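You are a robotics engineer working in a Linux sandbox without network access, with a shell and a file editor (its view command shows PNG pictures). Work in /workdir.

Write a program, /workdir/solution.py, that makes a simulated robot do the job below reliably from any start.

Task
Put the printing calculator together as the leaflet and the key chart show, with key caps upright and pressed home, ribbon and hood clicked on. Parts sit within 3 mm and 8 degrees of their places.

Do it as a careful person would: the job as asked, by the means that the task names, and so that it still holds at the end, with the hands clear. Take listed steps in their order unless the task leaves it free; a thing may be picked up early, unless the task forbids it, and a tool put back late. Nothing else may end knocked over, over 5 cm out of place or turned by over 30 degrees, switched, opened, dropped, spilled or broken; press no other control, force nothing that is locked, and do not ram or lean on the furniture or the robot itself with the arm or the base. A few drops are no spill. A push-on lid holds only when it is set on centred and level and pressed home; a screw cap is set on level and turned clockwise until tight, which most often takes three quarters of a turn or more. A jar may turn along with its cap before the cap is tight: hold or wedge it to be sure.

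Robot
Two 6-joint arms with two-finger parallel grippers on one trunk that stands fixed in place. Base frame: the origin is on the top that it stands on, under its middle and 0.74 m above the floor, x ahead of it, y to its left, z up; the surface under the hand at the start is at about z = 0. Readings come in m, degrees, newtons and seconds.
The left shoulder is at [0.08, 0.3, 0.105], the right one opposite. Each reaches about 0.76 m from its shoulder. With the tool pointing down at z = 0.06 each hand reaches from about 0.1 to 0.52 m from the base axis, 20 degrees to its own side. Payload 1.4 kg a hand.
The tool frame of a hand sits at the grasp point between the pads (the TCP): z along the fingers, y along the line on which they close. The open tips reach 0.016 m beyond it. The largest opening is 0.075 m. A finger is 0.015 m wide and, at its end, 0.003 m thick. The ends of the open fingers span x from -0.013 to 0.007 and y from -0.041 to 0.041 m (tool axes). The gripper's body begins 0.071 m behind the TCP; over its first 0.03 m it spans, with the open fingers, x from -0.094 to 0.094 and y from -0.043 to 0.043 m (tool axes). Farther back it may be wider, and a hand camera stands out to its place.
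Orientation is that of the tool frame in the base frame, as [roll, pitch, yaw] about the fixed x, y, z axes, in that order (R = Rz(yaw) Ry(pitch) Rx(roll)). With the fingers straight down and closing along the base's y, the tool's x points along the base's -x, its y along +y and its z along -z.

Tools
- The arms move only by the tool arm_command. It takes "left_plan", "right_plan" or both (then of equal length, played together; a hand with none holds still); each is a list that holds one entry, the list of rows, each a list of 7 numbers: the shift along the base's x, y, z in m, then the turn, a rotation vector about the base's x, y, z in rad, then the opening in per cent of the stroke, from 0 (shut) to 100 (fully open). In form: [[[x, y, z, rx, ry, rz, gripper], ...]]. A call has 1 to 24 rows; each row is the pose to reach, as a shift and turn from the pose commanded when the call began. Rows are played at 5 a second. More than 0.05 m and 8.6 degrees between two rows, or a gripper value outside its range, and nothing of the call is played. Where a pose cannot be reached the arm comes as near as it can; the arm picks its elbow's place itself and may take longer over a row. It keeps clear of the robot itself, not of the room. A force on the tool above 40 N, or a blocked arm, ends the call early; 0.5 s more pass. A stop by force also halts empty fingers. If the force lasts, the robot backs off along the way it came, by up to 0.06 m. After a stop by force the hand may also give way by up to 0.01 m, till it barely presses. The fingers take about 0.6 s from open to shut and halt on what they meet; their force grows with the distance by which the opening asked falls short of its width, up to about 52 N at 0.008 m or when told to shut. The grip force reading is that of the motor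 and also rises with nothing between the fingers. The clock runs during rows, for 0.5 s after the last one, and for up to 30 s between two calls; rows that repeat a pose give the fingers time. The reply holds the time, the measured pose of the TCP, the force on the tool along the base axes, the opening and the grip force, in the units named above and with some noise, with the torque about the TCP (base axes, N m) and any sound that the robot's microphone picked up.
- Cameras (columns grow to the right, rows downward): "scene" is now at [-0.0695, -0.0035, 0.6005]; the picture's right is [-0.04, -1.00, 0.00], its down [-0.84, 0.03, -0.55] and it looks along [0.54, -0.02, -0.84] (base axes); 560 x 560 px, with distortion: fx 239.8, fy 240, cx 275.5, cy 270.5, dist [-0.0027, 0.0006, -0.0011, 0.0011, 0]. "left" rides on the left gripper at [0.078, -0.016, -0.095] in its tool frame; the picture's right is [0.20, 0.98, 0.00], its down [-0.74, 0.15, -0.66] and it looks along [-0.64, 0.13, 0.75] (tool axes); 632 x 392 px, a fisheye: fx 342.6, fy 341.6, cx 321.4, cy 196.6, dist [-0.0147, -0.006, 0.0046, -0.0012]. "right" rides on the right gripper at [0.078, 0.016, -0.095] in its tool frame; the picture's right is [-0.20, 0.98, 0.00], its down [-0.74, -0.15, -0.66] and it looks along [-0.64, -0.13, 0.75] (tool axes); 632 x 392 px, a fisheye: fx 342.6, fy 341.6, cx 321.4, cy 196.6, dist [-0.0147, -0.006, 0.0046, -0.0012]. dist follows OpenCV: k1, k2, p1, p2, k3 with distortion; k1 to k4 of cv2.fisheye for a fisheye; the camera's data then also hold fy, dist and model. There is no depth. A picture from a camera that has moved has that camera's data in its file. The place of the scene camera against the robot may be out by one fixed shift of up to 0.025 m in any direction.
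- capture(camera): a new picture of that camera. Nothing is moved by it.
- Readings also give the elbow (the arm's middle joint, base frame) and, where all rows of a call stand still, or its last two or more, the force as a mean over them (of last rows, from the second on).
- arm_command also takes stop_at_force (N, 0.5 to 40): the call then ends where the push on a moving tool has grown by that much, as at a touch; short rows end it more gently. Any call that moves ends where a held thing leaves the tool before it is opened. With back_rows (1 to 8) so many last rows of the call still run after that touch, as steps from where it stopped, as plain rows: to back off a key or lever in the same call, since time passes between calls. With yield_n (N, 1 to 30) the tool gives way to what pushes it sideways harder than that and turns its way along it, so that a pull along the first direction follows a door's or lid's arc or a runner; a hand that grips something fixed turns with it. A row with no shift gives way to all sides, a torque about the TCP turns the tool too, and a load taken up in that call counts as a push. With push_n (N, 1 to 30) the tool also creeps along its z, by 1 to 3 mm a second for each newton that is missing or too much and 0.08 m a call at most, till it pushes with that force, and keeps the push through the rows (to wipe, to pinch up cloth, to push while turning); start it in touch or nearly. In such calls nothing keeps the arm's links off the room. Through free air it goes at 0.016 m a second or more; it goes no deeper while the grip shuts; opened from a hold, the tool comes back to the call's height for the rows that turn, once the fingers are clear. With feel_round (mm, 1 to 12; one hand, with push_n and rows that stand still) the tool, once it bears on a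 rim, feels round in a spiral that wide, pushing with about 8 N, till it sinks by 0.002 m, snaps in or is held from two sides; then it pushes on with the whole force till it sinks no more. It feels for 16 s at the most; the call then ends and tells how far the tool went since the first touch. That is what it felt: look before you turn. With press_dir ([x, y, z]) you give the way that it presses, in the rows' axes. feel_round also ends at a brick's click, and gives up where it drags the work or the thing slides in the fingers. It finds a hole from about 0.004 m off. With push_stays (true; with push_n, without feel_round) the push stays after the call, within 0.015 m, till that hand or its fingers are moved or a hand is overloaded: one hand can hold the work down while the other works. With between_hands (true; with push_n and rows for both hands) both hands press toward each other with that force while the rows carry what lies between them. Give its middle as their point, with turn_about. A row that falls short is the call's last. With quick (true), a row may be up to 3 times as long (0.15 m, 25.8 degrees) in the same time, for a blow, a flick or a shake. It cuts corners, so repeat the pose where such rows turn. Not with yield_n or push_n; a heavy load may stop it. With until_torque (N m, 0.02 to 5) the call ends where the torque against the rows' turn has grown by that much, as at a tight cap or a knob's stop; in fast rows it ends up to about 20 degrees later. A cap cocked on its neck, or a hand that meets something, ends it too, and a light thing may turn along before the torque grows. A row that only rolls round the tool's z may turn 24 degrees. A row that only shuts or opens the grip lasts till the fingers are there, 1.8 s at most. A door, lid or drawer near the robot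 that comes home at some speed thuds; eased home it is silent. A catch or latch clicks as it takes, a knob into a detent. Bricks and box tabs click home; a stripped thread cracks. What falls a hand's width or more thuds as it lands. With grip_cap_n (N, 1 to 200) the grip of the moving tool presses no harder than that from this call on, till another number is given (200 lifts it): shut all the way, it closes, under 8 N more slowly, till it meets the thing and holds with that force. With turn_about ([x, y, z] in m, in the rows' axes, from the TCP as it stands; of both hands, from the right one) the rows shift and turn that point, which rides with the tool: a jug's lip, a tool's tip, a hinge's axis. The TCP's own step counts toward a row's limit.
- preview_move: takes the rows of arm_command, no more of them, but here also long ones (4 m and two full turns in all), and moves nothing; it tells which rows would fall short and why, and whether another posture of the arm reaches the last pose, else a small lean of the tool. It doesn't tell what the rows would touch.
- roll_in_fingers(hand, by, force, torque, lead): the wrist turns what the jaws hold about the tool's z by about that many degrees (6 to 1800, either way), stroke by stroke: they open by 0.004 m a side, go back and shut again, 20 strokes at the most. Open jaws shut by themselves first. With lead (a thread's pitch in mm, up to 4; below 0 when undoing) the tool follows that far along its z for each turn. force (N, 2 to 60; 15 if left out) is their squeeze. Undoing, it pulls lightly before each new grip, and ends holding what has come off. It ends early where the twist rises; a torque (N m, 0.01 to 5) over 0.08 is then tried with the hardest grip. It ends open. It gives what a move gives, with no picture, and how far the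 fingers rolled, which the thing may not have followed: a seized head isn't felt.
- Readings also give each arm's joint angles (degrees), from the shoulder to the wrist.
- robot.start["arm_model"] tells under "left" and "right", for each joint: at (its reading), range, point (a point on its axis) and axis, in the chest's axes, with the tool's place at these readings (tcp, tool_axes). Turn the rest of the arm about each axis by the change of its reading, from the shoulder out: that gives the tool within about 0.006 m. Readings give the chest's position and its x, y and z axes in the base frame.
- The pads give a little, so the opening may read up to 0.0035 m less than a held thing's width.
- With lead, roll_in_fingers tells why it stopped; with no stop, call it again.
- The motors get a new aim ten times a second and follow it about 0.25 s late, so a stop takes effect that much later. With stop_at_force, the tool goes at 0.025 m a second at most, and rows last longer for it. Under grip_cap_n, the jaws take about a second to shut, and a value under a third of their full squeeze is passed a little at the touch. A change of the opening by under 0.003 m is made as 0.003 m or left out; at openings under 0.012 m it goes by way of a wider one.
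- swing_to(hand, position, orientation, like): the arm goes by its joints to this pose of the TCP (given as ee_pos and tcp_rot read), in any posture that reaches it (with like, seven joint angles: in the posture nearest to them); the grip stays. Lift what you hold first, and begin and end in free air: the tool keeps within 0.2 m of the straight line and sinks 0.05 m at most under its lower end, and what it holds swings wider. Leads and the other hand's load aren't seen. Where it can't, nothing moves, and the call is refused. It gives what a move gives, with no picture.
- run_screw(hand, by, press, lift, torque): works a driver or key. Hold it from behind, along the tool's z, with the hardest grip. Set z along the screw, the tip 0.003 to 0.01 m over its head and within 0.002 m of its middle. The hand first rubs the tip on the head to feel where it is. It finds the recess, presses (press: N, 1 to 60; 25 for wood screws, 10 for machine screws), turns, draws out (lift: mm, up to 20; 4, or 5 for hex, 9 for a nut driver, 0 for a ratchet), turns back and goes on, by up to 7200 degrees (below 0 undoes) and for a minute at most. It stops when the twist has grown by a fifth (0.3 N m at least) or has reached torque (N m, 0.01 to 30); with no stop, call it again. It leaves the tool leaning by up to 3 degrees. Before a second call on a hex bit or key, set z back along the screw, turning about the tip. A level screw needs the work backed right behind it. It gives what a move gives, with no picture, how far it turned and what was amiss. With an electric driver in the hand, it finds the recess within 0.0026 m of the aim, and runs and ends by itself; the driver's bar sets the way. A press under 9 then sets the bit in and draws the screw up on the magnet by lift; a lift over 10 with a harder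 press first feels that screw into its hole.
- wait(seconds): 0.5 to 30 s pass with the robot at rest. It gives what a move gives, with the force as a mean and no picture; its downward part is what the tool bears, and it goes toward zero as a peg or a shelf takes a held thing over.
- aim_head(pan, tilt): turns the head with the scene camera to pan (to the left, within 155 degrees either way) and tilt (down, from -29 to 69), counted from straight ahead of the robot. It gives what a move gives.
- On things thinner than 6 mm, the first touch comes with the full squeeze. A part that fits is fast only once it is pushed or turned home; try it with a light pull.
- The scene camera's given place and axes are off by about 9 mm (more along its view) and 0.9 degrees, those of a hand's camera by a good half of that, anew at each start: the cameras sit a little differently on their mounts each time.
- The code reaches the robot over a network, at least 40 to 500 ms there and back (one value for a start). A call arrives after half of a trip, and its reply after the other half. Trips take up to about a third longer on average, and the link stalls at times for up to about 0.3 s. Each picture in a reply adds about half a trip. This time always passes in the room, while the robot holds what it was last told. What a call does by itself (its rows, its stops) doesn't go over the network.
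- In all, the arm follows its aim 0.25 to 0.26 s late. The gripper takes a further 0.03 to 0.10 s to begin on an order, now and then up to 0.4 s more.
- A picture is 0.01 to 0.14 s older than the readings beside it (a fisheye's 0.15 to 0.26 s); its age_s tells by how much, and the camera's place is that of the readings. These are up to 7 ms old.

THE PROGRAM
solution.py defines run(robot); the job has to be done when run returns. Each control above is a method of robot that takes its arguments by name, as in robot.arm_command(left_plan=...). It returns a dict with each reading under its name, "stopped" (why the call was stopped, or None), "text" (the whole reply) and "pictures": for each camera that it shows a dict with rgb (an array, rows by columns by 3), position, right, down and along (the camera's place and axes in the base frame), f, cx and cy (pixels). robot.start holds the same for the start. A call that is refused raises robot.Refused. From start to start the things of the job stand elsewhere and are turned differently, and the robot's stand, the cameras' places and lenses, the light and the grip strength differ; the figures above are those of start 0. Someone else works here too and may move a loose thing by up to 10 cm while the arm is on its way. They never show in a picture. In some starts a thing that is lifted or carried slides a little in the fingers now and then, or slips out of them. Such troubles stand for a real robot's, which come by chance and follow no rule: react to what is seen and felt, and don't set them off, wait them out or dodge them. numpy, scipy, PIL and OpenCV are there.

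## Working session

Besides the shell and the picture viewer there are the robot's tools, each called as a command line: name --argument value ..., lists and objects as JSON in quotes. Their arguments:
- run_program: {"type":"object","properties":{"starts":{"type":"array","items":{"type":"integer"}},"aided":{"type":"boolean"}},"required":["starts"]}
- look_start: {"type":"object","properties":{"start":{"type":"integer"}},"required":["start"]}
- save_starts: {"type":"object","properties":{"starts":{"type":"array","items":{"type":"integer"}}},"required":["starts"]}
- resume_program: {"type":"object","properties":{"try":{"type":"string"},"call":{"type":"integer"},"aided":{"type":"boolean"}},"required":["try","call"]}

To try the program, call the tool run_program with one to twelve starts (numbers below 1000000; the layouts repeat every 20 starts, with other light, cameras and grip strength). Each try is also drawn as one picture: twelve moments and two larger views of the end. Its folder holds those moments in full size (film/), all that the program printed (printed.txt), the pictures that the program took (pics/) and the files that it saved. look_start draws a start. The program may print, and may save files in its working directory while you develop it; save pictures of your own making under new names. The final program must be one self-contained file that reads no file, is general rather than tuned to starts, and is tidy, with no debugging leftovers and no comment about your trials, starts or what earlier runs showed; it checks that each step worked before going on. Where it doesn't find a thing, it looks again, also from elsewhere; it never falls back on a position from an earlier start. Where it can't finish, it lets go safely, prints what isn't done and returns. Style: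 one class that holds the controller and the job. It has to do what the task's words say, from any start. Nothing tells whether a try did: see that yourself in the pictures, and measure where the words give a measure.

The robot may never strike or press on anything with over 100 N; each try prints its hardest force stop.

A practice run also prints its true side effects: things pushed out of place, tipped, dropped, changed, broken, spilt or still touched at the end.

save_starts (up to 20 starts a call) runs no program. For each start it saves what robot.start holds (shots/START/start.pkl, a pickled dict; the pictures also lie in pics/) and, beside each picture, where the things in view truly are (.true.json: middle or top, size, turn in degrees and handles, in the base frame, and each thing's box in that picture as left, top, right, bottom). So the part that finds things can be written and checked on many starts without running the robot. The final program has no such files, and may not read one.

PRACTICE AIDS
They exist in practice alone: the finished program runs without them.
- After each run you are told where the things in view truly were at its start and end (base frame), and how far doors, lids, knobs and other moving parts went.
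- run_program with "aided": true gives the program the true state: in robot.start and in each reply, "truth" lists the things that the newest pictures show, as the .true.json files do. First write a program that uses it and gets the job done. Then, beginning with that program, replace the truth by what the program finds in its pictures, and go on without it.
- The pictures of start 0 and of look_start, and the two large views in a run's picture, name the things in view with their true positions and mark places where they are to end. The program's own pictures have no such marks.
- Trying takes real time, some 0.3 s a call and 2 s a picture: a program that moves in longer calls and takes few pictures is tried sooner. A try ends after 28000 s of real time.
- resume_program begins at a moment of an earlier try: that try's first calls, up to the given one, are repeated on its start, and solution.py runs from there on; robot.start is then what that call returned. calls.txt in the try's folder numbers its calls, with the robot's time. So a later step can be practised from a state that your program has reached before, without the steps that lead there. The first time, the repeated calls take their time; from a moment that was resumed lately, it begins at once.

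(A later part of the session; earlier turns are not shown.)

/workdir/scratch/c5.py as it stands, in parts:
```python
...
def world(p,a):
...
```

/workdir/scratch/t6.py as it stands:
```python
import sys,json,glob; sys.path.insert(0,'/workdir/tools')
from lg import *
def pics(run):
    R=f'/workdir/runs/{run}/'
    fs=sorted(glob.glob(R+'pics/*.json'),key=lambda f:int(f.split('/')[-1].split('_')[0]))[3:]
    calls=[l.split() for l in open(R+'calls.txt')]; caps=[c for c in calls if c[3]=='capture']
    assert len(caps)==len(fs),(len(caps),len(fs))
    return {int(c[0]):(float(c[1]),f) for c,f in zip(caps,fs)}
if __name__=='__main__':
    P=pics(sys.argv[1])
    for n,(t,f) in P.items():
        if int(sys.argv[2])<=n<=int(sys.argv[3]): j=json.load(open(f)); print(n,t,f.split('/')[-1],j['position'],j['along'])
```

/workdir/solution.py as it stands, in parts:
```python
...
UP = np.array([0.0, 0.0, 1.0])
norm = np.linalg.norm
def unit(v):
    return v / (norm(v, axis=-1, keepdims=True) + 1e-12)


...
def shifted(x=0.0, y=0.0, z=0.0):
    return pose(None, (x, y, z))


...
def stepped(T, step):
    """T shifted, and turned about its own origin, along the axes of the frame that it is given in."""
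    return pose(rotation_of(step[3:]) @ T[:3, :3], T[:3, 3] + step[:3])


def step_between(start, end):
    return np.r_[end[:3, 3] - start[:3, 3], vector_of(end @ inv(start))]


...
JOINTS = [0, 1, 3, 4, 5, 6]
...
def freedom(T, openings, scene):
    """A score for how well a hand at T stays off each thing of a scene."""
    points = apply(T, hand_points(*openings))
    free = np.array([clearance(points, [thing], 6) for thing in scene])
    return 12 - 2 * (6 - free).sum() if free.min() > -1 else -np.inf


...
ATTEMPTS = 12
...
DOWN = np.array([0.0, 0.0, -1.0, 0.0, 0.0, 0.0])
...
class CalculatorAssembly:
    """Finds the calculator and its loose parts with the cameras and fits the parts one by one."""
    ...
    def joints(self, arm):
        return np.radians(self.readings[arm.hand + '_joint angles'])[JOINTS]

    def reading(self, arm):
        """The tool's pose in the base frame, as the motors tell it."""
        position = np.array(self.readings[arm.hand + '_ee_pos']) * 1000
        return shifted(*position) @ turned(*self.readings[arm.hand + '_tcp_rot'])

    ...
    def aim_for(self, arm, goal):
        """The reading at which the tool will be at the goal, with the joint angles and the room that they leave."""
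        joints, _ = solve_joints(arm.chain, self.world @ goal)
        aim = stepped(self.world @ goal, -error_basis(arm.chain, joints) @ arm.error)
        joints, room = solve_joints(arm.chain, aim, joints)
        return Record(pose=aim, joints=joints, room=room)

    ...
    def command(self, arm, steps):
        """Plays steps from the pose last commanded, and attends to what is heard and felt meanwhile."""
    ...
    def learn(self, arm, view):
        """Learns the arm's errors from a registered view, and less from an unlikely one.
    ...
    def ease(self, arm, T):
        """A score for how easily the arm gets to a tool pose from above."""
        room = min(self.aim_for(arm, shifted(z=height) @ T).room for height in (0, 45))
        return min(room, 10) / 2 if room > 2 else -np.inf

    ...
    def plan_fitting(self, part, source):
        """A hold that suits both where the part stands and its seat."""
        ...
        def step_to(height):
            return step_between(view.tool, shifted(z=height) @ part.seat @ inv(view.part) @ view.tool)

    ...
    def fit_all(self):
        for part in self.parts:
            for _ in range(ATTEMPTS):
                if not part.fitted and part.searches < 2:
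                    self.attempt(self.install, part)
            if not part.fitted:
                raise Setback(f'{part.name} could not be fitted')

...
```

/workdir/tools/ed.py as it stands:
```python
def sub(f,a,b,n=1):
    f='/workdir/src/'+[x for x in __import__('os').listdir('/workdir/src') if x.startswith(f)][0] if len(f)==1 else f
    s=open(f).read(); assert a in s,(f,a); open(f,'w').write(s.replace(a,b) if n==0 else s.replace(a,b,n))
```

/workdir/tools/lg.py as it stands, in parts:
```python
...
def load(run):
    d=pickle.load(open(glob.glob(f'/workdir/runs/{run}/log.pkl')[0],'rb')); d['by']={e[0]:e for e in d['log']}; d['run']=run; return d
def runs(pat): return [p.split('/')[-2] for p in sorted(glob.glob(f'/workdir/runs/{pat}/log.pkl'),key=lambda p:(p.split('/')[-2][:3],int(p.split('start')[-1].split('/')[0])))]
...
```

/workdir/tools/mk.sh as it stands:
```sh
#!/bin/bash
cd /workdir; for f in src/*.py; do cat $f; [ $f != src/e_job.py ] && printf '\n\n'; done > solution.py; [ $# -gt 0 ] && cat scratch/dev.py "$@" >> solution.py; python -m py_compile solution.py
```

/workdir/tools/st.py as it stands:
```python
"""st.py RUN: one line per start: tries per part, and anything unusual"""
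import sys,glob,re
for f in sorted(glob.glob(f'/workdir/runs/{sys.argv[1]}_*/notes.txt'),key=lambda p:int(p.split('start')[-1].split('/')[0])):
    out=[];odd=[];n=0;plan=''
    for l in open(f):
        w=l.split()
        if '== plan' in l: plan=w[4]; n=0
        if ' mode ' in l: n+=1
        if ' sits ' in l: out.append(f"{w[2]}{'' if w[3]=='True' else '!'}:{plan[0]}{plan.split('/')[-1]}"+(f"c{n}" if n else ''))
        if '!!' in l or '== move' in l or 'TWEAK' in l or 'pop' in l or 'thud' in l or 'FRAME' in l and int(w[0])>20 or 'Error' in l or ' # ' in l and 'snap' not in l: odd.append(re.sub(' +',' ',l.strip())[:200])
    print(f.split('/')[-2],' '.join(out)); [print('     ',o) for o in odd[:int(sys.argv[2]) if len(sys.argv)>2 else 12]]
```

View /workdir/scratch/o.png

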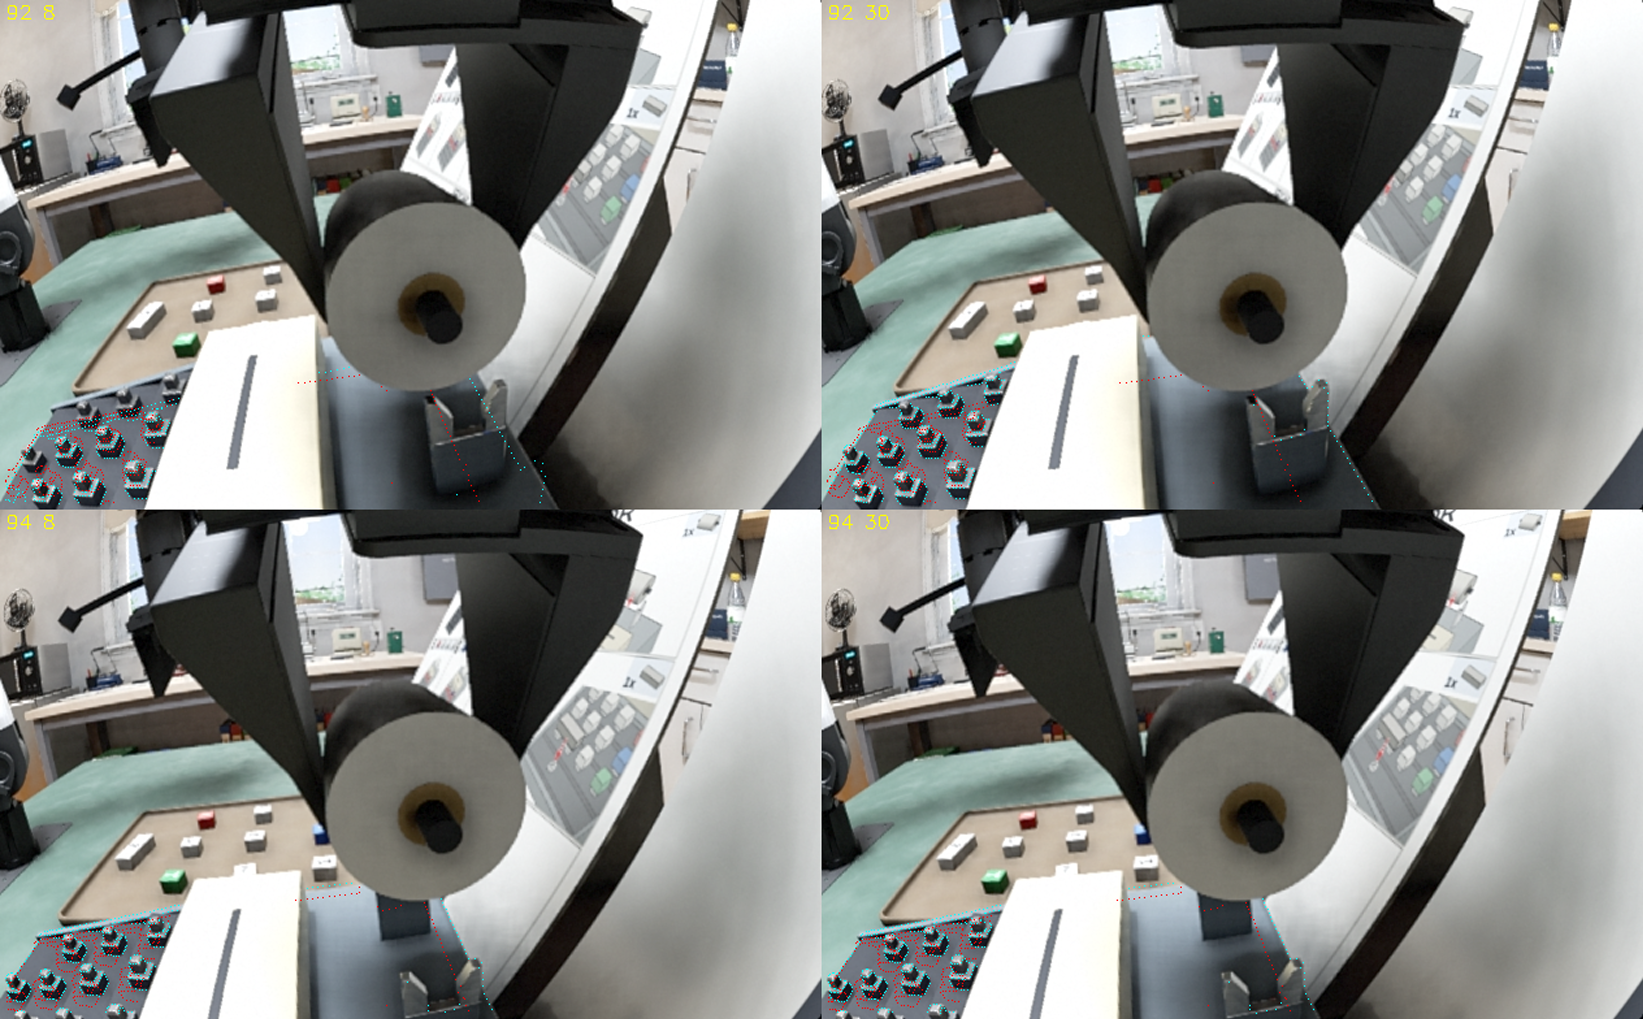

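```bash
cd /workdir && python - <<'E'
import sys; sys.path.insert(0,'/workdir/tools')
from ed import sub
sub('e','''        if self.oriented and (norm(jump[:2]) > 8 or abs(np.degrees(jump[5])) > 2.5):''','''        if self.oriented and abs(jump[2]) < 5 and (norm(jump[:2]) > 8 or abs(np.degrees(jump[5])) > 2.5):''')
sub('a','''JOINT_STIFFNESS = np.repeat([80e3, 10e3], 3)  # N mm per radian
''','''JOINT_STIFFNESS = np.repeat([80e3, 10e3], 3)  # N mm per radian
LEAST_BEND = np.radians(12)  # of the elbow: an arm at full stretch cannot be steered
''')
sub('a','''    return Record(zero=np.radians(model['at'])[JOINTS],
                  limits=np.radians(model['range'])[JOINTS],
                  points=(np.array(model['point'])[JOINTS] + chest) * 1000,
                  axes=unit(np.array(model['axis'], float)[JOINTS]),
''','''    zero, limits = np.radians(model['at'])[JOINTS], np.radians(model['range'])[JOINTS]
    points = (np.array(model['point'])[JOINTS] + chest) * 1000
    upper_arm, forearm = unit(np.diff(points[1:4], axis=0))
    limits[2, 0] = zero[2] - np.arccos(upper_arm @ forearm) + LEAST_BEND
    return Record(zero=zero, limits=limits, points=points, axes=unit(np.array(model['axis'], float)[JOINTS]),
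''')
sub('e','''    def ease(self, arm, T):
        """A score for how easily the arm gets to a tool pose from above."""
        room = min(self.aim_for(arm, shifted(z=height) @ T).room for height in (0, 45))
''','''    def ease(self, arm, T, above=45):
        """A score for how easily the arm gets to a tool pose from above."""
        room = min(self.aim_for(arm, shifted(z=height) @ T).room for height in (0, above))
''')
sub('e','''            hold.merit += self.ease(hold.arm, T) + freedom(T, (hold.width - 2, hold.width + 7), scene)
''','''            hold.merit += self.ease(hold.arm, T, part.hover + 25) + freedom(T, (hold.width - 2, hold.width + 7), scene)
''')
sub('e','''        top = step - lift * DOWN
''','''        top, goal = step - lift * DOWN, stepped(self.reading(arm), step)
''')
sub('e','''np.linspace(0.9, 0, 11) ** 1.3] + [step])
''','''np.linspace(0.9, 0, 11) ** 1.3] + [step])
        if 'out of reach' in self.readings['text']:
            self.slide(arm, step_between(self.reading(arm), goal))
''')
sub('e','''    def creep(self, arm, step, lift):''','''    def slide(self, arm, step):
        self.command(arm, [step * share for share in np.linspace(0.1, 1, 12)] + [step])

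    def creep(self, arm, step, lift):''')
sub('e','''                self.command(arm, [step_to(-5) * share for share in np.linspace(0.1, 1, 12)] + [step_to(-5)])
''','''                self.slide(arm, step_to(-5))
''')
sub('e','''            for _ in range(ATTEMPTS):
                if not part.fitted and part.searches < 2:
''','''            for count in range(ATTEMPTS):
                if not part.fitted and part.searches < 2:
                    self.oriented &= count % 4 < 3
''')
sub('e','''    def fit_all(self):
''','''    def fit_all(self):
        """Fits the parts in their order; before every fourth go at a part, the robot takes its bearings afresh."""
''')
E
awk 'length>120' src/*.py; tools/mk.sh; python scratch/t7.py | tail -4
cat > scratch/t10.py <<'E'
import sys; sys.path.insert(0,'/workdir/tools')
from lg import *
import solution
np.set_printoptions(suppress=True,precision=1,linewidth=220)
solution.LEAST_BEND=np.radians(float(sys.argv[1]))
def yl(T): return '%.0f/%.0f'%(np.degrees(np.arctan2(-T[0,1],T[1,1])),np.degrees(np.arctan2(np.cross(T[:3,1],UP)@T[:3,2],-T[2,2])))
for run in runs('033*')+runs('034*')+runs('035*')+runs('03[89]*')+runs('041*'):
    d=load(run)
    class R: start=d['start']
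    job=CalculatorAssembly(R); job.room=np.eye(4); job.best_hold=lambda holds:list(holds)
    for m in [m for m in d['views'] if m['by']=='calibrate_arm' and m['n']<40]:
        arm=job.arms[m['hand']=='right']; arm.eye=m['eye']; job.world=m['world']
        job.readings=[x[3] for x in d['log'] if x[0]<m['n'] and 'left_ee_pos' in x[3]][-1]
        job.learn(arm,Record(frame=m['frame']))
    out=[]
    for p,src in zip(job.parts,(shifted(-10,-285,11.5),shifted(73,-230,16),shifted(-10,-185,28))):
        hs=job.plan_fitting(p,src); p.fitted=True
        best={}
        for h in hs: best.setdefault(h.arm.hand,h)
        out.append(p.name+' '+' '.join(f"{h.arm.hand[0]}{yl(h.grasp)}:{h.merit:.0f}(e{np.degrees(job.aim_for(h.arm,shifted(z=p.hover+25)@p.seat@h.grasp).joints[2]):.0f})" for h in best.values()))
    print(run,job.world[:2,3].round(),' | '.join(out)); load.cache_clear()
E
python scratch/t10.py 12
```

```text
92 True 0.71 463 surprise [-11.7  -7.2 -19.3  -2.1   2.9   0.1] [ 36.9  54.7  21.5  79.5  64.7 -47.9]
       [array([ -96.6, -240.3,  130.8]), array([ -98.2, -232.9,   45. ]), array([ -86.3, -215.2,   66.3])] 
213 True 0.84 727 surprise [-0.7  0.1 -0.9  0.2 -0.  -0. ] [37.  24.7 72.  81.1 87.3 38.8]
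       [array([ -97.5, -240. ,  129.7]), array([ -99.1, -232.7,   43.6]), array([ -87.2, -215. ,   65.1])] 
033_start300 [350.   5.] ribbon r-0/10:42(e53) | hood r90/20:36(e63) | roll r90/30:37(e40) l-90/20:23(e70)
033_start301 [351. -47.] ribbon r-0/10:42(e62) | hood r90/20:36(e69) | roll r90/20:36(e58)
033_start302 [306.   2.] ribbon r-0/10:42(e65) | hood r90/10:37(e61) | roll r90/10:37(e48) l-90/20:34(e64)
033_start303 [364. 116.] ribbon r-0/30:40(e40) l-90/30:22(e90) | hood r90/30:33(e46) | roll l-90/5:37(e57) r90/20:22(e29)
033_start304 [352. -25.] ribbon r-0/20:41(e64) | hood r90/20:36(e58) | roll r90/20:36(e42) l-90/20:23(e68)
033_start305 [359.   8.] ribbon r-0/20:41(e64) | hood r90/20:36(e57) | roll r90/20:36(e41) l-90/20:23(e72)
033_start306 [354.  48.] ribbon r-0/20:41(e45) | hood r90/20:36(e40) | roll r90/30:35(e47) l-90/20:34(e57)
033_start307 [318. -12.] ribbon r-0/10:42(e64) | hood r90/10:37(e60) | roll r90/10:38(e46) l-90/20:34(e69)
034_start210 [353. -42.] ribbon r-0/10:42(e60) | hood r90/20:36(e68) | roll r90/20:36(e55)
034_start303 [364. 116.] ribbon r-0/30:40(e40) l-90/30:22(e90) | hood r90/30:33(e45) | roll l-90/5:37(e57) r90/30:22(e56)
034_start304 [350. -23.] ribbon r-0/20:41(e63) | hood r90/20:36(e57) | roll r90/20:36(e42) l-90/20:23(e68)
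034_start305 [359.   8.] ribbon r-0/20:41(e64) | hood r90/20:36(e57) | roll r90/20:36(e41) l-90/20:23(e72)
035_start0 [352.  13.] ribbon r-0/10:42(e53) | hood r90/10:36(e49) | roll r90/30:37(e41) l-90/20:23(e70)
035_start2 [308.  -1.] ribbon r-0/10:42(e65) | hood r90/10:37(e61) | roll r90/10:37(e48) l-90/20:34(e64)
035_start3 [353.  91.] ribbon r-0/30:40(e40) l-90/30:22(e90) | hood r90/30:35(e46) | roll l-90/5:37(e57) r90/30:22(e56)
035_start6 [365.  49.] ribbon r-0/20:41(e44) | hood r90/20:36(e40) | roll r90/30:35(e47) l-90/20:34(e57)
035_start7 [301.   3.] ribbon r-0/10:42(e64) | hood r90/10:38(e61) | roll r90/10:38(e48) l-90/20:34(e69)
035_start10 [376. -47.] ribbon r-0/10:42(e60) | hood r90/20:36(e68) | roll r90/20:36(e55)
038_start3 [353.  91.] ribbon r-0/30:40(e40) l-90/30:22(e90) | hood r90/30:35(e46) | roll l-90/5:37(e57) r90/30:22(e55)
038_start4 [339.   6.] ribbon r-0/20:41(e62) | hood r90/20:36(e58) | roll r90/20:36(e43) l-90/20:23(e68)
038_start11 [359.  11.] ribbon r-0/20:41(e60) | hood r90/20:36(e54) | roll r90/20:35(e36) l-90/20:23(e65)
038_start12 [363. -17.] ribbon r-0/20:41(e63) | hood r90/20:36(e58) | roll r90/20:36(e42) l-90/20:23(e65)
039_start11 [359.  10.] ribbon r-0/20:41(e61) | hood r90/20:36(e54) | roll r90/20:36(e36) l-90/20:23(e65)
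039_start13 [345.  99.] ribbon r-0/30:40(e36) l-90/30:21(e90) | hood r90/30:35(e42) | roll l-90/5:37(e56) r90/30:22(e52)
041_start408 [367.  33.] ribbon r-0/20:41(e48) | hood r90/20:36(e45) | roll r90/30:35(e50) l-90/20:34(e65)
```

```bash
cd /workdir && tools/mk.sh scratch/e7.py
```

```text
(no output)
```

run_program --starts '[408,428,426,423,420,431,422,434]' --aided true

```text
start 408: the program ran to its end; ended at 914 s after 415 calls; force stops 0; side effects: none; picture: runs/043_start408/film.png
truly, at the start (base frame, m): paper roll middle [0.34, -0.135, 0.028], turned -90.0 degrees; zero key cap middle [0.242, 0.28, 0.011], turned -98.0 degrees; one key cap middle [0.36, 0.28, 0.011], turned -91.0 degrees; two key cap middle [0.255, -0.12, 0.011], turned 6.0 degrees; three key cap middle [0.42, 0.22, 0.011], turned -94.0 degrees; four key cap middle [0.3, 0.28, 0.011], turned -177.0 degrees; five key cap middle [0.42, 0.34, 0.011], turned -97.0 degrees; six key cap middle [0.255, -0.24, 0.011], turned -90.0 degrees; seven key cap middle [0.36, 0.22, 0.011], turned 7.0 degrees; eight key cap middle [0.255, -0.18, 0.011], turned -93.0 degrees; nine key cap middle [0.36, 0.34, 0.011], turned -176.0 degrees; total key cap middle [0.3, 0.22, 0.011], turned -96.0 degrees; plus key cap middle [0.42, 0.28, 0.011], turned -89.0 degrees; minus key cap middle [0.3, 0.34, 0.011], turned 8.0 degrees; ribbon cassette middle [0.34, -0.235, 0.012], turned -90.0 degrees; printer hood middle [0.423, -0.18, 0.016], turned -90.0 degrees
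truly, at the end (base frame, m): paper roll middle [0.457, 0.051, 0.078], turned -90.0 degrees; zero key cap middle [0.245, 0.071, 0.04], turned -90.0 degrees; one key cap middle [0.276, 0.102, 0.046], turned -90.0 degrees; two key cap middle [0.276, 0.071, 0.046], turned -90.0 degrees; three key cap middle [0.276, 0.04, 0.046], turned -90.0 degrees; four key cap middle [0.307, 0.102, 0.052], turned -90.0 degrees; five key cap middle [0.307, 0.071, 0.052], turned -90.0 degrees; six key cap middle [0.307, 0.04, 0.052], turned -90.0 degrees; seven key cap middle [0.338, 0.102, 0.058], turned -91.0 degrees; eight key cap middle [0.338, 0.071, 0.058], turned -89.0 degrees; nine key cap middle [0.338, 0.04, 0.058], turned -89.0 degrees; total key cap middle [0.276, 0.0, 0.046], turned -90.0 degrees; plus key cap middle [0.307, 0.0, 0.052], turned -90.0 degrees; minus key cap middle [0.338, 0.0, 0.058], turned -90.0 degrees; printer hood middle [0.389, 0.05, 0.062], turned -90.0 degrees; key tray middle [0.34, 0.28, 0.006], turned -90.0 degrees
the calculator is put together
calls 415 pictures 113 cpu 147 clock 913.4

start 428: the program ran to its end; ended at 975 s after 470 calls; force stops 0; side effects: none; picture: runs/043_start428/film.png
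truly, at the start (base frame, m): paper roll middle [0.34, -0.135, 0.028], turned -90.0 degrees; zero key cap middle [0.242, 0.28, 0.011], turned -98.0 degrees; one key cap middle [0.36, 0.28, 0.011], turned -91.0 degrees; two key cap middle [0.255, -0.12, 0.011], turned 6.0 degrees; three key cap middle [0.42, 0.22, 0.011], turned -94.0 degrees; four key cap middle [0.3, 0.28, 0.011], turned -177.0 degrees; five key cap middle [0.42, 0.34, 0.011], turned -97.0 degrees; six key cap middle [0.255, -0.24, 0.011], turned -90.0 degrees; seven key cap middle [0.36, 0.22, 0.011], turned 7.0 degrees; eight key cap middle [0.255, -0.18, 0.011], turned -93.0 degrees; nine key cap middle [0.36, 0.34, 0.011], turned -176.0 degrees; total key cap middle [0.3, 0.22, 0.011], turned -96.0 degrees; plus key cap middle [0.42, 0.28, 0.011], turned -89.0 degrees; minus key cap middle [0.3, 0.34, 0.011], turned 8.0 degrees; ribbon cassette middle [0.34, -0.235, 0.012], turned -90.0 degrees; printer hood middle [0.423, -0.18, 0.016], turned -90.0 degrees
truly, at the end (base frame, m): paper roll middle [0.458, 0.049, 0.078], turned -90.0 degrees; zero key cap middle [0.245, 0.071, 0.04], turned -90.0 degrees; one key cap middle [0.276, 0.102, 0.046], turned -90.0 degrees; two key cap middle [0.276, 0.071, 0.046], turned -90.0 degrees; three key cap middle [0.276, 0.04, 0.046], turned -90.0 degrees; four key cap middle [0.307, 0.102, 0.052], turned -91.0 degrees; five key cap middle [0.307, 0.071, 0.052], turned -90.0 degrees; six key cap middle [0.307, 0.04, 0.052], turned -90.0 degrees; seven key cap middle [0.338, 0.102, 0.058], turned -90.0 degrees; eight key cap middle [0.338, 0.071, 0.058], turned -91.0 degrees; nine key cap middle [0.338, 0.04, 0.058], turned -90.0 degrees; total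 key cap middle [0.276, 0.0, 0.046], turned -90.0 degrees; plus key cap middle [0.307, 0.0, 0.052], turned -89.0 degrees; minus key cap middle [0.338, 0.0, 0.058], turned -90.0 degrees; printer hood middle [0.389, 0.05, 0.062], turned -90.0 degrees; key tray middle [0.34, 0.28, 0.006], turned -90.0 degrees
setback: T does not lie between the fingers
the calculator is put together
calls 470 pictures 130 cpu 198 clock 975.3

start 426: the program ran to its end; ended at 924 s after 464 calls; force stops 0; side effects: none; picture: runs/043_start426/film.png
truly, at the start (base frame, m): paper roll middle [0.34, -0.135, 0.028], turned -90.0 degrees; zero key cap middle [0.23, 0.314, 0.011], turned -98.0 degrees; one key cap middle [0.348, 0.315, 0.011], turned -91.0 degrees; two key cap middle [0.255, -0.12, 0.011], turned 6.0 degrees; three key cap middle [0.408, 0.255, 0.011], turned -94.0 degrees; four key cap middle [0.288, 0.314, 0.011], turned -177.0 degrees; five key cap middle [0.408, 0.375, 0.011], turned -97.0 degrees; six key cap middle [0.255, -0.24, 0.011], turned -90.0 degrees; seven key cap middle [0.348, 0.255, 0.011], turned 7.0 degrees; eight key cap middle [0.255, -0.18, 0.011], turned -93.0 degrees; nine key cap middle [0.348, 0.375, 0.011], turned -176.0 degrees; total key cap middle [0.288, 0.254, 0.011], turned -96.0 degrees; plus key cap middle [0.408, 0.315, 0.011], turned -89.0 degrees; minus key cap middle [0.288, 0.374, 0.011], turned 8.0 degrees; ribbon cassette middle [0.34, -0.235, 0.012], turned -90.0 degrees; printer hood middle [0.423, -0.18, 0.016], turned -90.0 degrees
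truly, at the end (base frame, m): paper roll middle [0.457, 0.052, 0.078], turned -90.0 degrees; zero key cap middle [0.245, 0.071, 0.04], turned -90.0 degrees; one key cap middle [0.276, 0.102, 0.046], turned -91.0 degrees; two key cap middle [0.276, 0.071, 0.046], turned -90.0 degrees; three key cap middle [0.276, 0.04, 0.046], turned -90.0 degrees; four key cap middle [0.307, 0.102, 0.052], turned -90.0 degrees; five key cap middle [0.307, 0.071, 0.052], turned -90.0 degrees; six key cap middle [0.307, 0.04, 0.052], turned -90.0 degrees; seven key cap middle [0.338, 0.102, 0.058], turned -90.0 degrees; eight key cap middle [0.338, 0.071, 0.058], turned -90.0 degrees; nine key cap middle [0.338, 0.04, 0.058], turned -89.0 degrees; total key cap middle [0.276, 0.0, 0.046], turned -90.0 degrees; plus key cap middle [0.307, 0.0, 0.052], turned -90.0 degrees; minus key cap middle [0.338, 0.0, 0.058], turned -90.0 degrees; printer hood middle [0.389, 0.05, 0.062], turned -90.0 degrees; key tray middle [0.328, 0.315, 0.006], turned -90.0 degrees
the calculator is put together
calls 464 pictures 131 cpu 199 clock 923.6

start 423: the program ran to its end; ended at 858 s after 456 calls; force stops 0; side effects: none; picture: runs/043_start423/film.png
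truly, at the start (base frame, m): paper roll middle [0.34, -0.085, 0.028], turned -90.0 degrees; zero key cap middle [0.224, 0.333, 0.011], turned -98.0 degrees; one key cap middle [0.342, 0.334, 0.011], turned -91.0 degrees; two key cap middle [0.255, -0.07, 0.011], turned 6.0 degrees; three key cap middle [0.402, 0.274, 0.011], turned -94.0 degrees; four key cap middle [0.282, 0.333, 0.011], turned -177.0 degrees; five key cap middle [0.401, 0.394, 0.011], turned -97.0 degrees; six key cap middle [0.255, -0.19, 0.011], turned -90.0 degrees; seven key cap middle [0.342, 0.274, 0.011], turned 7.0 degrees; eight key cap middle [0.255, -0.13, 0.011], turned -93.0 degrees; nine key cap middle [0.341, 0.394, 0.011], turned -176.0 degrees; total key cap middle [0.282, 0.273, 0.011], turned -96.0 degrees; plus key cap middle [0.402, 0.334, 0.011], turned -89.0 degrees; minus key cap middle [0.281, 0.393, 0.011], turned 8.0 degrees; ribbon cassette middle [0.34, -0.185, 0.012], turned -90.0 degrees; printer hood middle [0.423, -0.13, 0.016], turned -90.0 degrees
truly, at the end (base frame, m): paper roll middle [0.457, 0.1, 0.078], turned -90.0 degrees; zero key cap middle [0.245, 0.121, 0.04], turned -90.0 degrees; one key cap middle [0.276, 0.152, 0.046], turned -90.0 degrees; two key cap middle [0.276, 0.121, 0.046], turned -89.0 degrees; three key cap middle [0.276, 0.09, 0.046], turned -90.0 degrees; four key cap middle [0.307, 0.152, 0.052], turned -90.0 degrees; five key cap middle [0.307, 0.121, 0.052], turned -90.0 degrees; six key cap middle [0.307, 0.09, 0.052], turned -90.0 degrees; seven key cap middle [0.338, 0.152, 0.058], turned -90.0 degrees; eight key cap middle [0.338, 0.121, 0.058], turned -90.0 degrees; nine key cap middle [0.338, 0.09, 0.058], turned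 -90.0 degrees; total key cap middle [0.276, 0.05, 0.046], turned -90.0 degrees; plus key cap middle [0.307, 0.05, 0.052], turned -90.0 degrees; minus key cap middle [0.338, 0.05, 0.058], turned -90.0 degrees; printer hood middle [0.389, 0.1, 0.062], turned -90.0 degrees; key tray middle [0.322, 0.333, 0.006], turned -90.0 degrees
setback: T does not lie between the fingers
the calculator is put together
calls 456 pictures 129 cpu 161 clock 858.1

start 420: the program ran to its end; ended at 917 s after 458 calls; force stops 0; side effects: none; picture: runs/043_start420/film.png
truly, at the start (base frame, m): paper roll middle [0.34, -0.185, 0.028], turned -90.0 degrees; zero key cap middle [0.226, 0.244, 0.011], turned -98.0 degrees; one key cap middle [0.344, 0.244, 0.011], turned -91.0 degrees; two key cap middle [0.255, -0.17, 0.011], turned 6.0 degrees; three key cap middle [0.404, 0.184, 0.011], turned -94.0 degrees; four key cap middle [0.284, 0.244, 0.011], turned -177.0 degrees; five key cap middle [0.404, 0.304, 0.011], turned -97.0 degrees; six key cap middle [0.255, -0.29, 0.011], turned -90.0 degrees; seven key cap middle [0.344, 0.184, 0.011], turned 7.0 degrees; eight key cap middle [0.255, -0.23, 0.011], turned -93.0 degrees; nine key cap middle [0.344, 0.304, 0.011], turned -176.0 degrees; total key cap middle [0.284, 0.184, 0.011], turned -96.0 degrees; plus key cap middle [0.404, 0.244, 0.011], turned -89.0 degrees; minus key cap middle [0.284, 0.304, 0.011], turned 8.0 degrees; ribbon cassette middle [0.34, -0.285, 0.012], turned -90.0 degrees; printer hood middle [0.423, -0.23, 0.016], turned -90.0 degrees
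truly, at the end (base frame, m): paper roll middle [0.458, 0.001, 0.078], turned -90.0 degrees; zero key cap middle [0.245, 0.021, 0.04], turned -89.0 degrees; one key cap middle [0.276, 0.052, 0.046], turned -90.0 degrees; two key cap middle [0.276, 0.021, 0.046], turned -90.0 degrees; three key cap middle [0.276, -0.01, 0.046], turned -90.0 degrees; four key cap middle [0.307, 0.052, 0.052], turned -90.0 degrees; five key cap middle [0.307, 0.021, 0.052], turned -90.0 degrees; six key cap middle [0.307, -0.01, 0.052], turned -90.0 degrees; seven key cap middle [0.338, 0.052, 0.058], turned -89.0 degrees; eight key cap middle [0.338, 0.021, 0.058], turned -90.0 degrees; nine key cap middle [0.338, -0.01, 0.058], turned -90.0 degrees; total key cap middle [0.276, -0.05, 0.046], turned -90.0 degrees; plus key cap middle [0.307, -0.05, 0.052], turned -90.0 degrees; minus key cap middle [0.338, -0.05, 0.058], turned -90.0 degrees; printer hood middle [0.389, 0.0, 0.062], turned -90.0 degrees; key tray middle [0.324, 0.244, 0.006], turned -90.0 degrees
the calculator is put together
calls 458 pictures 132 cpu 236 clock 916.5

start 431: the program ran to its end; ended at 949 s after 457 calls; force stops 0; side effects: none; picture: runs/043_start431/film.png
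truly, at the start (base frame, m): paper roll middle [0.34, -0.185, 0.028], turned -90.0 degrees; zero key cap middle [0.236, 0.229, 0.011], turned -97.0 degrees; one key cap middle [0.354, 0.232, 0.011], turned -90.0 degrees; two key cap middle [0.255, -0.17, 0.011], turned 6.0 degrees; three key cap middle [0.415, 0.173, 0.011], turned -93.0 degrees; four key cap middle [0.294, 0.231, 0.011], turned -176.0 degrees; five key cap middle [0.412, 0.293, 0.011], turned -96.0 degrees; six key cap middle [0.255, -0.29, 0.011], turned -90.0 degrees; seven key cap middle [0.355, 0.172, 0.011], turned 8.0 degrees; eight key cap middle [0.255, -0.23, 0.011], turned -93.0 degrees; nine key cap middle [0.352, 0.292, 0.011], turned -175.0 degrees; total key cap middle [0.295, 0.171, 0.011], turned -95.0 degrees; plus key cap middle [0.414, 0.233, 0.011], turned -88.0 degrees; minus key cap middle [0.292, 0.291, 0.011], turned 9.0 degrees; ribbon cassette middle [0.34, -0.285, 0.012], turned -90.0 degrees; printer hood middle [0.423, -0.23, 0.016], turned -90.0 degrees
truly, at the end (base frame, m): paper roll middle [0.457, -0.001, 0.078], turned -90.0 degrees; zero key cap middle [0.245, 0.021, 0.04], turned -91.0 degrees; one key cap middle [0.276, 0.052, 0.046], turned -91.0 degrees; two key cap middle [0.276, 0.021, 0.046], turned -90.0 degrees; three key cap middle [0.276, -0.01, 0.046], turned -90.0 degrees; four key cap middle [0.307, 0.052, 0.052], turned -90.0 degrees; five key cap middle [0.307, 0.021, 0.052], turned -90.0 degrees; six key cap middle [0.307, -0.01, 0.052], turned -90.0 degrees; seven key cap middle [0.338, 0.052, 0.058], turned -90.0 degrees; eight key cap middle [0.338, 0.021, 0.058], turned -90.0 degrees; nine key cap middle [0.338, -0.01, 0.058],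 turned -90.0 degrees; total key cap middle [0.276, -0.05, 0.046], turned -90.0 degrees; plus key cap middle [0.307, -0.05, 0.052], turned -90.0 degrees; minus key cap middle [0.338, -0.05, 0.058], turned -90.0 degrees; printer hood middle [0.389, 0.0, 0.062], turned -90.0 degrees; key tray middle [0.334, 0.231, 0.006], turned -89.0 degrees
setback: roll is sliding out of the fingers
the calculator is put together
calls 457 pictures 130 cpu 175 clock 948.5

start 422: the program ran to its end; ended at 889 s after 446 calls; force stops 0; side effects: none; picture: runs/043_start422/film.png
truly, at the start (base frame, m): paper roll middle [0.29, -0.185, 0.028], turned -90.0 degrees; zero key cap middle [0.178, 0.229, 0.011], turned -100.0 degrees; one key cap middle [0.296, 0.225, 0.011], turned -93.0 degrees; two key cap middle [0.205, -0.17, 0.011], turned 6.0 degrees; three key cap middle [0.354, 0.163, 0.011], turned -96.0 degrees; four key cap middle [0.236, 0.227, 0.011], turned -179.0 degrees; five key cap middle [0.357, 0.283, 0.011], turned -99.0 degrees; six key cap middle [0.205, -0.29, 0.011], turned -90.0 degrees; seven key cap middle [0.294, 0.165, 0.011], turned 5.0 degrees; eight key cap middle [0.205, -0.23, 0.011], turned -93.0 degrees; nine key cap middle [0.297, 0.285, 0.011], turned -178.0 degrees; total key cap middle [0.234, 0.167, 0.011], turned -98.0 degrees; plus key cap middle [0.355, 0.223, 0.011], turned -91.0 degrees; minus key cap middle [0.237, 0.287, 0.011], turned 6.0 degrees; ribbon cassette middle [0.29, -0.285, 0.012], turned -90.0 degrees; printer hood middle [0.373, -0.23, 0.016], turned -90.0 degrees
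truly, at the end (base frame, m): paper roll middle [0.407, -0.001, 0.078], turned -90.0 degrees; zero key cap middle [0.195, 0.021, 0.04], turned -89.0 degrees; one key cap middle [0.226, 0.052, 0.046], turned -90.0 degrees; two key cap middle [0.226, 0.021, 0.046], turned -90.0 degrees; three key cap middle [0.226, -0.01, 0.046], turned -90.0 degrees; four key cap middle [0.257, 0.052, 0.052], turned -91.0 degrees; five key cap middle [0.257, 0.021, 0.052], turned -90.0 degrees; six key cap middle [0.257, -0.01, 0.052], turned -90.0 degrees; seven key cap middle [0.288, 0.052, 0.058], turned -90.0 degrees; eight key cap middle [0.288, 0.021, 0.058], turned -90.0 degrees; nine key cap middle [0.288, -0.01, 0.058], turned -91.0 degrees; total key cap middle [0.226, -0.05, 0.046], turned -90.0 degrees; plus key cap middle [0.257, -0.05, 0.052], turned -90.0 degrees; minus key cap middle [0.288, -0.05, 0.058], turned -90.0 degrees; printer hood middle [0.339, 0.0, 0.062], turned -90.0 degrees; key tray middle [0.276, 0.226, 0.006], turned -92.0 degrees
the calculator is put together
calls 446 pictures 127 cpu 153 clock 888.9

start 434: the program ran to its end; ended at 1398 s after 594 calls; force stops 0; side effects: none; picture: runs/043_start434/film.png
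truly, at the start (base frame, m): paper roll middle [0.34, -0.285, 0.028], turned -90.0 degrees; zero key cap middle [0.241, 0.156, 0.011], turned -98.0 degrees; one key cap middle [0.359, 0.156, 0.011], turned -91.0 degrees; two key cap middle [0.255, -0.27, 0.011], turned 6.0 degrees; three key cap middle [0.42, 0.096, 0.011], turned -94.0 degrees; four key cap middle [0.299, 0.156, 0.011], turned -177.0 degrees; five key cap middle [0.419, 0.216, 0.011], turned -97.0 degrees; six key cap middle [0.255, -0.39, 0.011], turned -90.0 degrees; seven key cap middle [0.36, 0.096, 0.011], turned 7.0 degrees; eight key cap middle [0.255, -0.33, 0.011], turned -93.0 degrees; nine key cap middle [0.359, 0.216, 0.011], turned -176.0 degrees; total key cap middle [0.3, 0.096, 0.011], turned -96.0 degrees; plus key cap middle [0.419, 0.156, 0.011], turned -89.0 degrees; minus key cap middle [0.299, 0.216, 0.011], turned 8.0 degrees; ribbon cassette middle [0.34, -0.385, 0.012], turned -90.0 degrees; printer hood middle [0.423, -0.33, 0.016], turned -90.0 degrees
truly, at the end (base frame, m): paper roll middle [0.457, -0.1, 0.078], turned -90.0 degrees; zero key cap middle [0.245, -0.079, 0.04], turned -89.0 degrees; one key cap middle [0.276, -0.048, 0.046], turned -90.0 degrees; two key cap middle [0.276, -0.079, 0.046], turned -90.0 degrees; three key cap middle [0.276, -0.11, 0.046], turned -90.0 degrees; four key cap middle [0.307, -0.048, 0.052], turned -90.0 degrees; five key cap middle [0.307, -0.079, 0.052], turned -90.0 degrees; six key cap middle [0.307, -0.11, 0.052], turned -90.0 degrees; seven key cap middle [0.338, -0.048, 0.058], turned -90.0 degrees; eight key cap middle [0.338, -0.079, 0.058], turned -90.0 degrees; nine key cap middle [0.338, -0.11, 0.058],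 turned -88.0 degrees; total key cap middle [0.276, -0.15, 0.046], turned -89.0 degrees; plus key cap middle [0.307, -0.15, 0.052], turned -90.0 degrees; minus key cap middle [0.338, -0.15, 0.058], turned -91.0 degrees; printer hood middle [0.389, -0.1, 0.062], turned -90.0 degrees; hood tray middle [0.34, -0.33, 0.006], turned -90.0 degrees
setback: 9 is not to be found within reach
the calculator is put together
calls 594 pictures 164 cpu 297 clock 1397.9
```

```bash
cd /workdir; python tools/st.py 043 12 | cut -c1-200; for s in 428 423; do echo "--- $s"; grep -B5 -A12 '!! pick_up T' runs/043_start$s/notes.txt | cut -c1-170; done
```

```text
043_start408 ribbon:r20c2 hood:r20c1 roll:r30c1 7:l10c1 8:r20c2 9:l10c1 -:l10c1 4:l10c1 5:l10c1 6:r10c1 +:l10c1 1:l10c1 2:r10c1 3:l10c1 T:l10c1 0:l5c1
043_start420 ribbon:r30c3 hood:r20c1 roll:r30c1 7:l0c1 8:r10c1 9:l10c2 -:l20c1 4:l10c1 5:l10c1 6:r10c1 +:l10c1 1:l10c1 2:r10c1 3:l10c1 T:l10c1 0:l10c1
043_start422 ribbon:r10c4 hood:r10c1 roll:r10c1 7:l0c1 8:r10c1 9:l20c1 -:l10c1 4:l10c1 5:l10c1 6:r5c1 +:l10c1 1:l10c1 2:r10c1 3:l10c1 T:l10c1 0:l10c1
043_start423 ribbon:r30c2 hood:r30c1 roll:l5c1 7:l0c1 8:r30c2 9:l10c1 -:l10c2 4:l10c1 5:l10c1 6:r20c2 +:l10c1 1:l10c1 2:r20c1 3:l10c1 T:l20c2 0:l5c2
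      385 !! pick_up T does not lie between the fingers
043_start426 ribbon:r30c1 hood:r20c1 roll:r30c1 7:l10c2 8:r20c1 9:l10c2 -:l10c1 4:l10c1 5:l10c2 6:r10c1 +:l10c1 1:l10c1 2:r10c1 3:l10c1 T:l10c1 0:l5c1
043_start428 ribbon:r20c1 hood:r20c1 roll:l20c1 7:l0c1 8:r20c3 9:l10c1 -:l10c1 4:l10c1 5:l10c2 6:r10c1 +:l10c2 1:l10c1 2:r10c1 3:l10c1 T:l20c1 0:l0c1
      405 !! pick_up T does not lie between the fingers
043_start431 ribbon:r20c1 hood:r20c1 roll:r30c1 7:l10c1 8:r20c1 9:l20c1 -:l20c1 4:l10c1 5:l10c1 6:r10c1 +:l20c2 1:l10c1 2:r10c1 3:l10c1 T:l10c1 0:l10c1
      93 !! pick_up roll is sliding out of the fingers
043_start434 ribbon:r10c1 hood:r10c1 roll:r5c1 7:r20c1 8:r10c1 9:l30c2 -:l30c1 4:l10c2 5:l20c1 6:r10c1 +:l30c1 1:l10c1 2:r10c1 3:l20c1 T:r20c2 0:l10c1
      279 !! approach 9 is not to be found within reach
      282 FRAME [-2.99 0.41 5.46] [0.03 0.04 0.52]
--- 428
392    # arm_command None ['heard: snap']
392   pressed True
396 sits 3 True [ 0.19  0.29 -0.49 -0.26 -1.32  0.73] q 0.94 0.88 reg 0.61 400
398 == plan T l-0/10 spare 24 merit 39 [-50.04 170.98  10.72] [ 0.    0.   -8.12]
400 scan T:0.97 0:0.85
405 !! pick_up T does not lie between the fingers
407 suspects [([-50.0, 171.0, 8.0], [-50.0, 171.0, 18.0], 2), ([-48.0, 384.0, 7.0], [-54.0, 376.0, 17.0], 3), ([-212.0, 283.0, 7.0], [-216.0, 278.0, 17.0], 2), ([-194.0, 
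413 tumbled 0.84 1.26 1 [-50.29 170.09  10.59] [-0.22  0.18 -5.89]
413 scan T:0.96 0:0.88
413 scan T:0.95
415 == plan T l-0/20 spare 24 merit 38 [-49.96 170.8   10.04] [ 0.    0.   -6.06]
417 scan T:0.95 0:0.86
422 picked q 0.51 0.94 [ 1.28 -2.17 -0.37] 16.0
425   off [ 1.7  -1.72 31.44 -0.18 -0.3   0.54] inhand [ 0.75 -0.03 -2.43 -0.23] q 0.94 0.91 reg 0.70 458 F [-0.6, -0.7, 0.7]
427   off [-0.03  1.8  11.75  0.4  -0.19 -0.24] inhand [ 0.76 -0.17 -2.47 -0.43] q 0.81 0.91 reg 0.66 395 F [1.0, 0.4, 0.4]
428   mode c
429   off [ 0.46 -0.12  1.22  0.18 -0.93  0.01] inhand [ 0.72 -0.12 -2.59 -1.06] q 0.79 0.90 reg 0.65 366 F [0.7, -0.8, 6.7]
430    # arm_command None ['heard: snap']
--- 423
372    # arm_command None ['heard: snap']
372   pressed True
376 sits 3 True [ 1.08  0.37 -1.04  0.66  1.05  0.44] q 0.91 0.89 reg 0.67 498
378 == plan T l-0/10 spare 24 merit 39 [-67.97 173.56  10.15] [ 0.    0.   -5.71]
380 scan T:0.95 0:0.85
385 !! pick_up T does not lie between the fingers
387 suspects [([-68.0, 173.0, 8.0], [-68.0, 173.0, 18.0], 2), ([-72.0, 359.0, 7.0], [-78.0, 352.0, 17.0], 3), ([-210.0, 231.0, 7.0], [-213.0, 226.0, 17.0], 2), ([-169.0, 
393 tumbled 0.90 1.31 1 [-68.16 173.16  10.83] [  0.21  -0.17 -94.81]
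393 scan T:0.96 0:0.86
393 scan T:0.95
395 == plan T l-0/20 spare 24 merit 38 [-68.12 173.65  10.57] [ 0.    0.   -5.47]
397 scan T:0.96 0:0.84
402 picked q 0.55 0.95 [ 0.27 -2.24  0.09] 16.1
405   off [-1.03  1.72 27.81  0.15 -0.16  0.  ] inhand [-0.42  0.03 -2.57  0.51] q 0.91 0.91 reg 0.71 503 F [-0.7, 0.1, -0.3]
407   off [ 1.27  0.29 13.36  0.72 -0.88 -0.12] inhand [-0.36 -0.11 -2.76 -0.51] q 0.78 0.89 reg 0.67 434 F [0.1, -0.2, 0.1]
408   mode c
409   off [ 2.26 -1.51  7.54 -0.89 -0.15 -0.  ] inhand [-0.46 -0.14 -2.67  0.1 ] q 0.80 0.88 reg 0.66 412 F [0.0, 0.6, 9.4]
409   felt [ 3.34 -1.35  6.8 ]
```

```bash
cd /workdir && echo '--- 434'; awk '/sits 8 /{f=1} f{print} /sits 9 /{exit}' runs/043_start434/notes.txt | cut -c1-190; grep -m5 ' scan ' runs/043_start434/notes.txt; echo '--- 431'; grep -B4 -A14 'sliding' runs/043_start431/notes.txt | cut -c1-170
```

```text
--- 434
184 sits 8 True [ 0.28  0.05 -0.5  -0.05 -0.95 -0.44] q 0.91 0.88 reg 0.73 624
188 scan 4:0.90 0:0.88 -:0.87 T:0.83 9:0.69 3:0.70
192 scan 6:0.94 2:0.83
196 scan T:0.86 0:0.84 -:0.87 4:0.80 +:0.84 1:0.80 1:0.63
200 scan 2:0.90 6:0.92
204 scan T:0.88 +:0.86 -:0.79 0:0.76 4:0.75 1:0.74 5:0.69 9:0.63 4:0.63
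208 scan 2:0.88 6:0.84
211 scan 2:0.91 4:0.92 T:0.88 0:0.83 3:0.85 6:0.85 1:0.81 +:0.78
215 scan +:0.97 1:0.87 5:0.89 9:0.86 3:0.81
220 scan +:0.93 -:0.91 3:0.88 1:0.88 4:0.87 5:0.80 9:0.74
224 scan 
228 scan +:0.91 9:0.77 5:0.78 3:0.75 1:0.69
232 scan 
237 scan 1:0.92 4:0.86 -:0.85 9:0.81 3:0.80 5:0.78 T:0.65
241 scan 6:0.92
245 scan T:0.87 0:0.86 -:0.89 4:0.83 +:0.85 1:0.77 3:0.74 9:0.66 5:0.66
249 scan 6:0.93 2:0.86
253 scan T:0.87 +:0.88 5:0.78 4:0.73 1:0.74 9:0.71 3:0.69
257 scan 
262 scan T:0.87 -:0.81
267 scan -:0.81 0:0.70 1:0.73 4:0.60
272 scan -:0.85 T:0.82 0:0.68 1:0.71 4:0.61 4:0.55
276 scan 2:0.90 6:0.85
279 scan 0:0.88 4:0.89 2:0.84 T:0.85 4:0.82 4:0.82 1:0.78
279 !! approach 9 is not to be found within reach
282 FRAME [-2.99  0.41  5.46] [0.03 0.04 0.52]
292 scan 4:0.92 0:0.89 -:0.85 T:0.84 3:0.69 9:0.63
295 scan +:0.95 1:0.90 5:0.90 9:0.87 3:0.84
306 scan 6:0.94 2:0.88
310 == plan 9 l-0/30 spare 24 merit 36 [ 10.98 319.48  10.71] [  0.     0.   -85.49]
312 scan 9:0.92 -:0.91 5:0.85 T:0.83 4:0.77 1:0.69 0:0.65
322 picked q 0.86 0.85 [ 0.22 -2.87  0.11] 15.8
326   off [ 0.87 -1.77 29.48 -0.85  0.87 -1.39] inhand [ 1.15  0.34 -0.51  1.16] q 0.96 0.80 reg 0.65 379 F [0.0, 0.4, 1.1]
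328   off [ 1.82  0.63  5.72  0.56  0.37 -0.27] inhand [ 1.12  0.47 -0.66  0.57] q 0.98 0.91 reg 0.64 463 F [0.4, -1.5, 0.1]
329   mode c
330   off [-0.05 -0.09  6.24 -0.46 -0.51 -0.06] inhand [ 1.16  0.39 -0.67  0.38] q 0.96 0.88 reg 0.64 471 F [0.3, 0.3, 2.5]
330   felt [-1.19 -0.26  6.8 ]
331   mode c
332   off [0.91 0.18 1.28 0.79 0.32 0.23] inhand [ 1.79  0.26 -1.67  0.7 ] q 0.96 0.91 reg 0.63 457 F [-0.3, -1.5, 2.2]
333    # arm_command None ['heard: snap']
333   pressed True
337 sits 9 True [ 0.76  0.18 -0.17 -0.3   1.27  0.54] q 0.76 0.88 reg 0.60 297
14 scan 4:0.93 0:0.87 7:0.87 -:0.84 T:0.83 1:0.77
17 scan +:0.96 7:0.86 1:0.85 5:0.87 9:0.83 3:0.75
28 scan 6:0.95 roll:0.93 8:0.90 2:0.88
33 scan 0:0.86 -:0.86 T:0.83 7:0.82 3:0.72 4:0.60
37 scan 6:0.94 8:0.89 2:0.87 roll:0.89
--- 431
73   pressed True
77 sits hood True [ 0.04 -0.09  0.28 -0.03 -0.19  0.12] q 0.72 0.90 reg 0.71 633
79 == plan roll r90/20 spare 24 merit 36 [  -7.95 -188.66   28.44] [0.   0.   0.31]
81 scan 2:0.88 roll:0.75 roll:0.61
93 !! pick_up roll is sliding out of the fingers
95 suspects [([-8.0, -187.0, 26.0], [-8.0, -187.0, 34.0], 2)]
101 tumbled 0.78 1.04 1 [  -9.46 -188.27   29.13] [-0.08  0.07  0.14]
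101 scan roll:0.73
101 scan 2:0.89 roll:0.82
103 == plan roll r90/30 spare 24 merit 35 [  -9.34 -188.15   28.82] [0.   0.   0.03]
105 scan 2:0.84 roll:0.72
110 picked q 0.80 0.80 [-1.55 -0.36 -0.16] 47.2
113   off [ 0.87 -0.02 54.87 -0.74 -0.9  -0.11] inhand [-1.52  0.04 -0.47 -0.14] q 0.95 0.95 reg 0.79 415 F [-0.5, 0.2, -0.6]
115   off [ 1.04 -0.5  39.77 -0.2   0.21  0.06] inhand [-1.52  0.04 -0.46 -0.14] q 0.96 0.96 reg 0.81 380 F [1.0, -0.1, -0.9]
116   mode c
117   off [ 0.7  -0.64 23.67 -0.1   0.26  0.12] inhand [-1.59  0.03 -0.43 -0.21] q 0.85 0.85 reg 0.76 331 F [0.8, -0.1, -0.3]
119   off [ 1.58 -1.9   0.25  1.79 -0.45  0.37] inhand [-1.56  0.01 -0.4  -0.14] q 0.73 0.73 reg 0.64 136 F [1.2, -0.3, 0.1]
119   pressed True
123 sits roll True [ 0.68 -1.54  0.49  0.14  0.21 -0.05] q 0.76 0.76 reg 0.69 308
```

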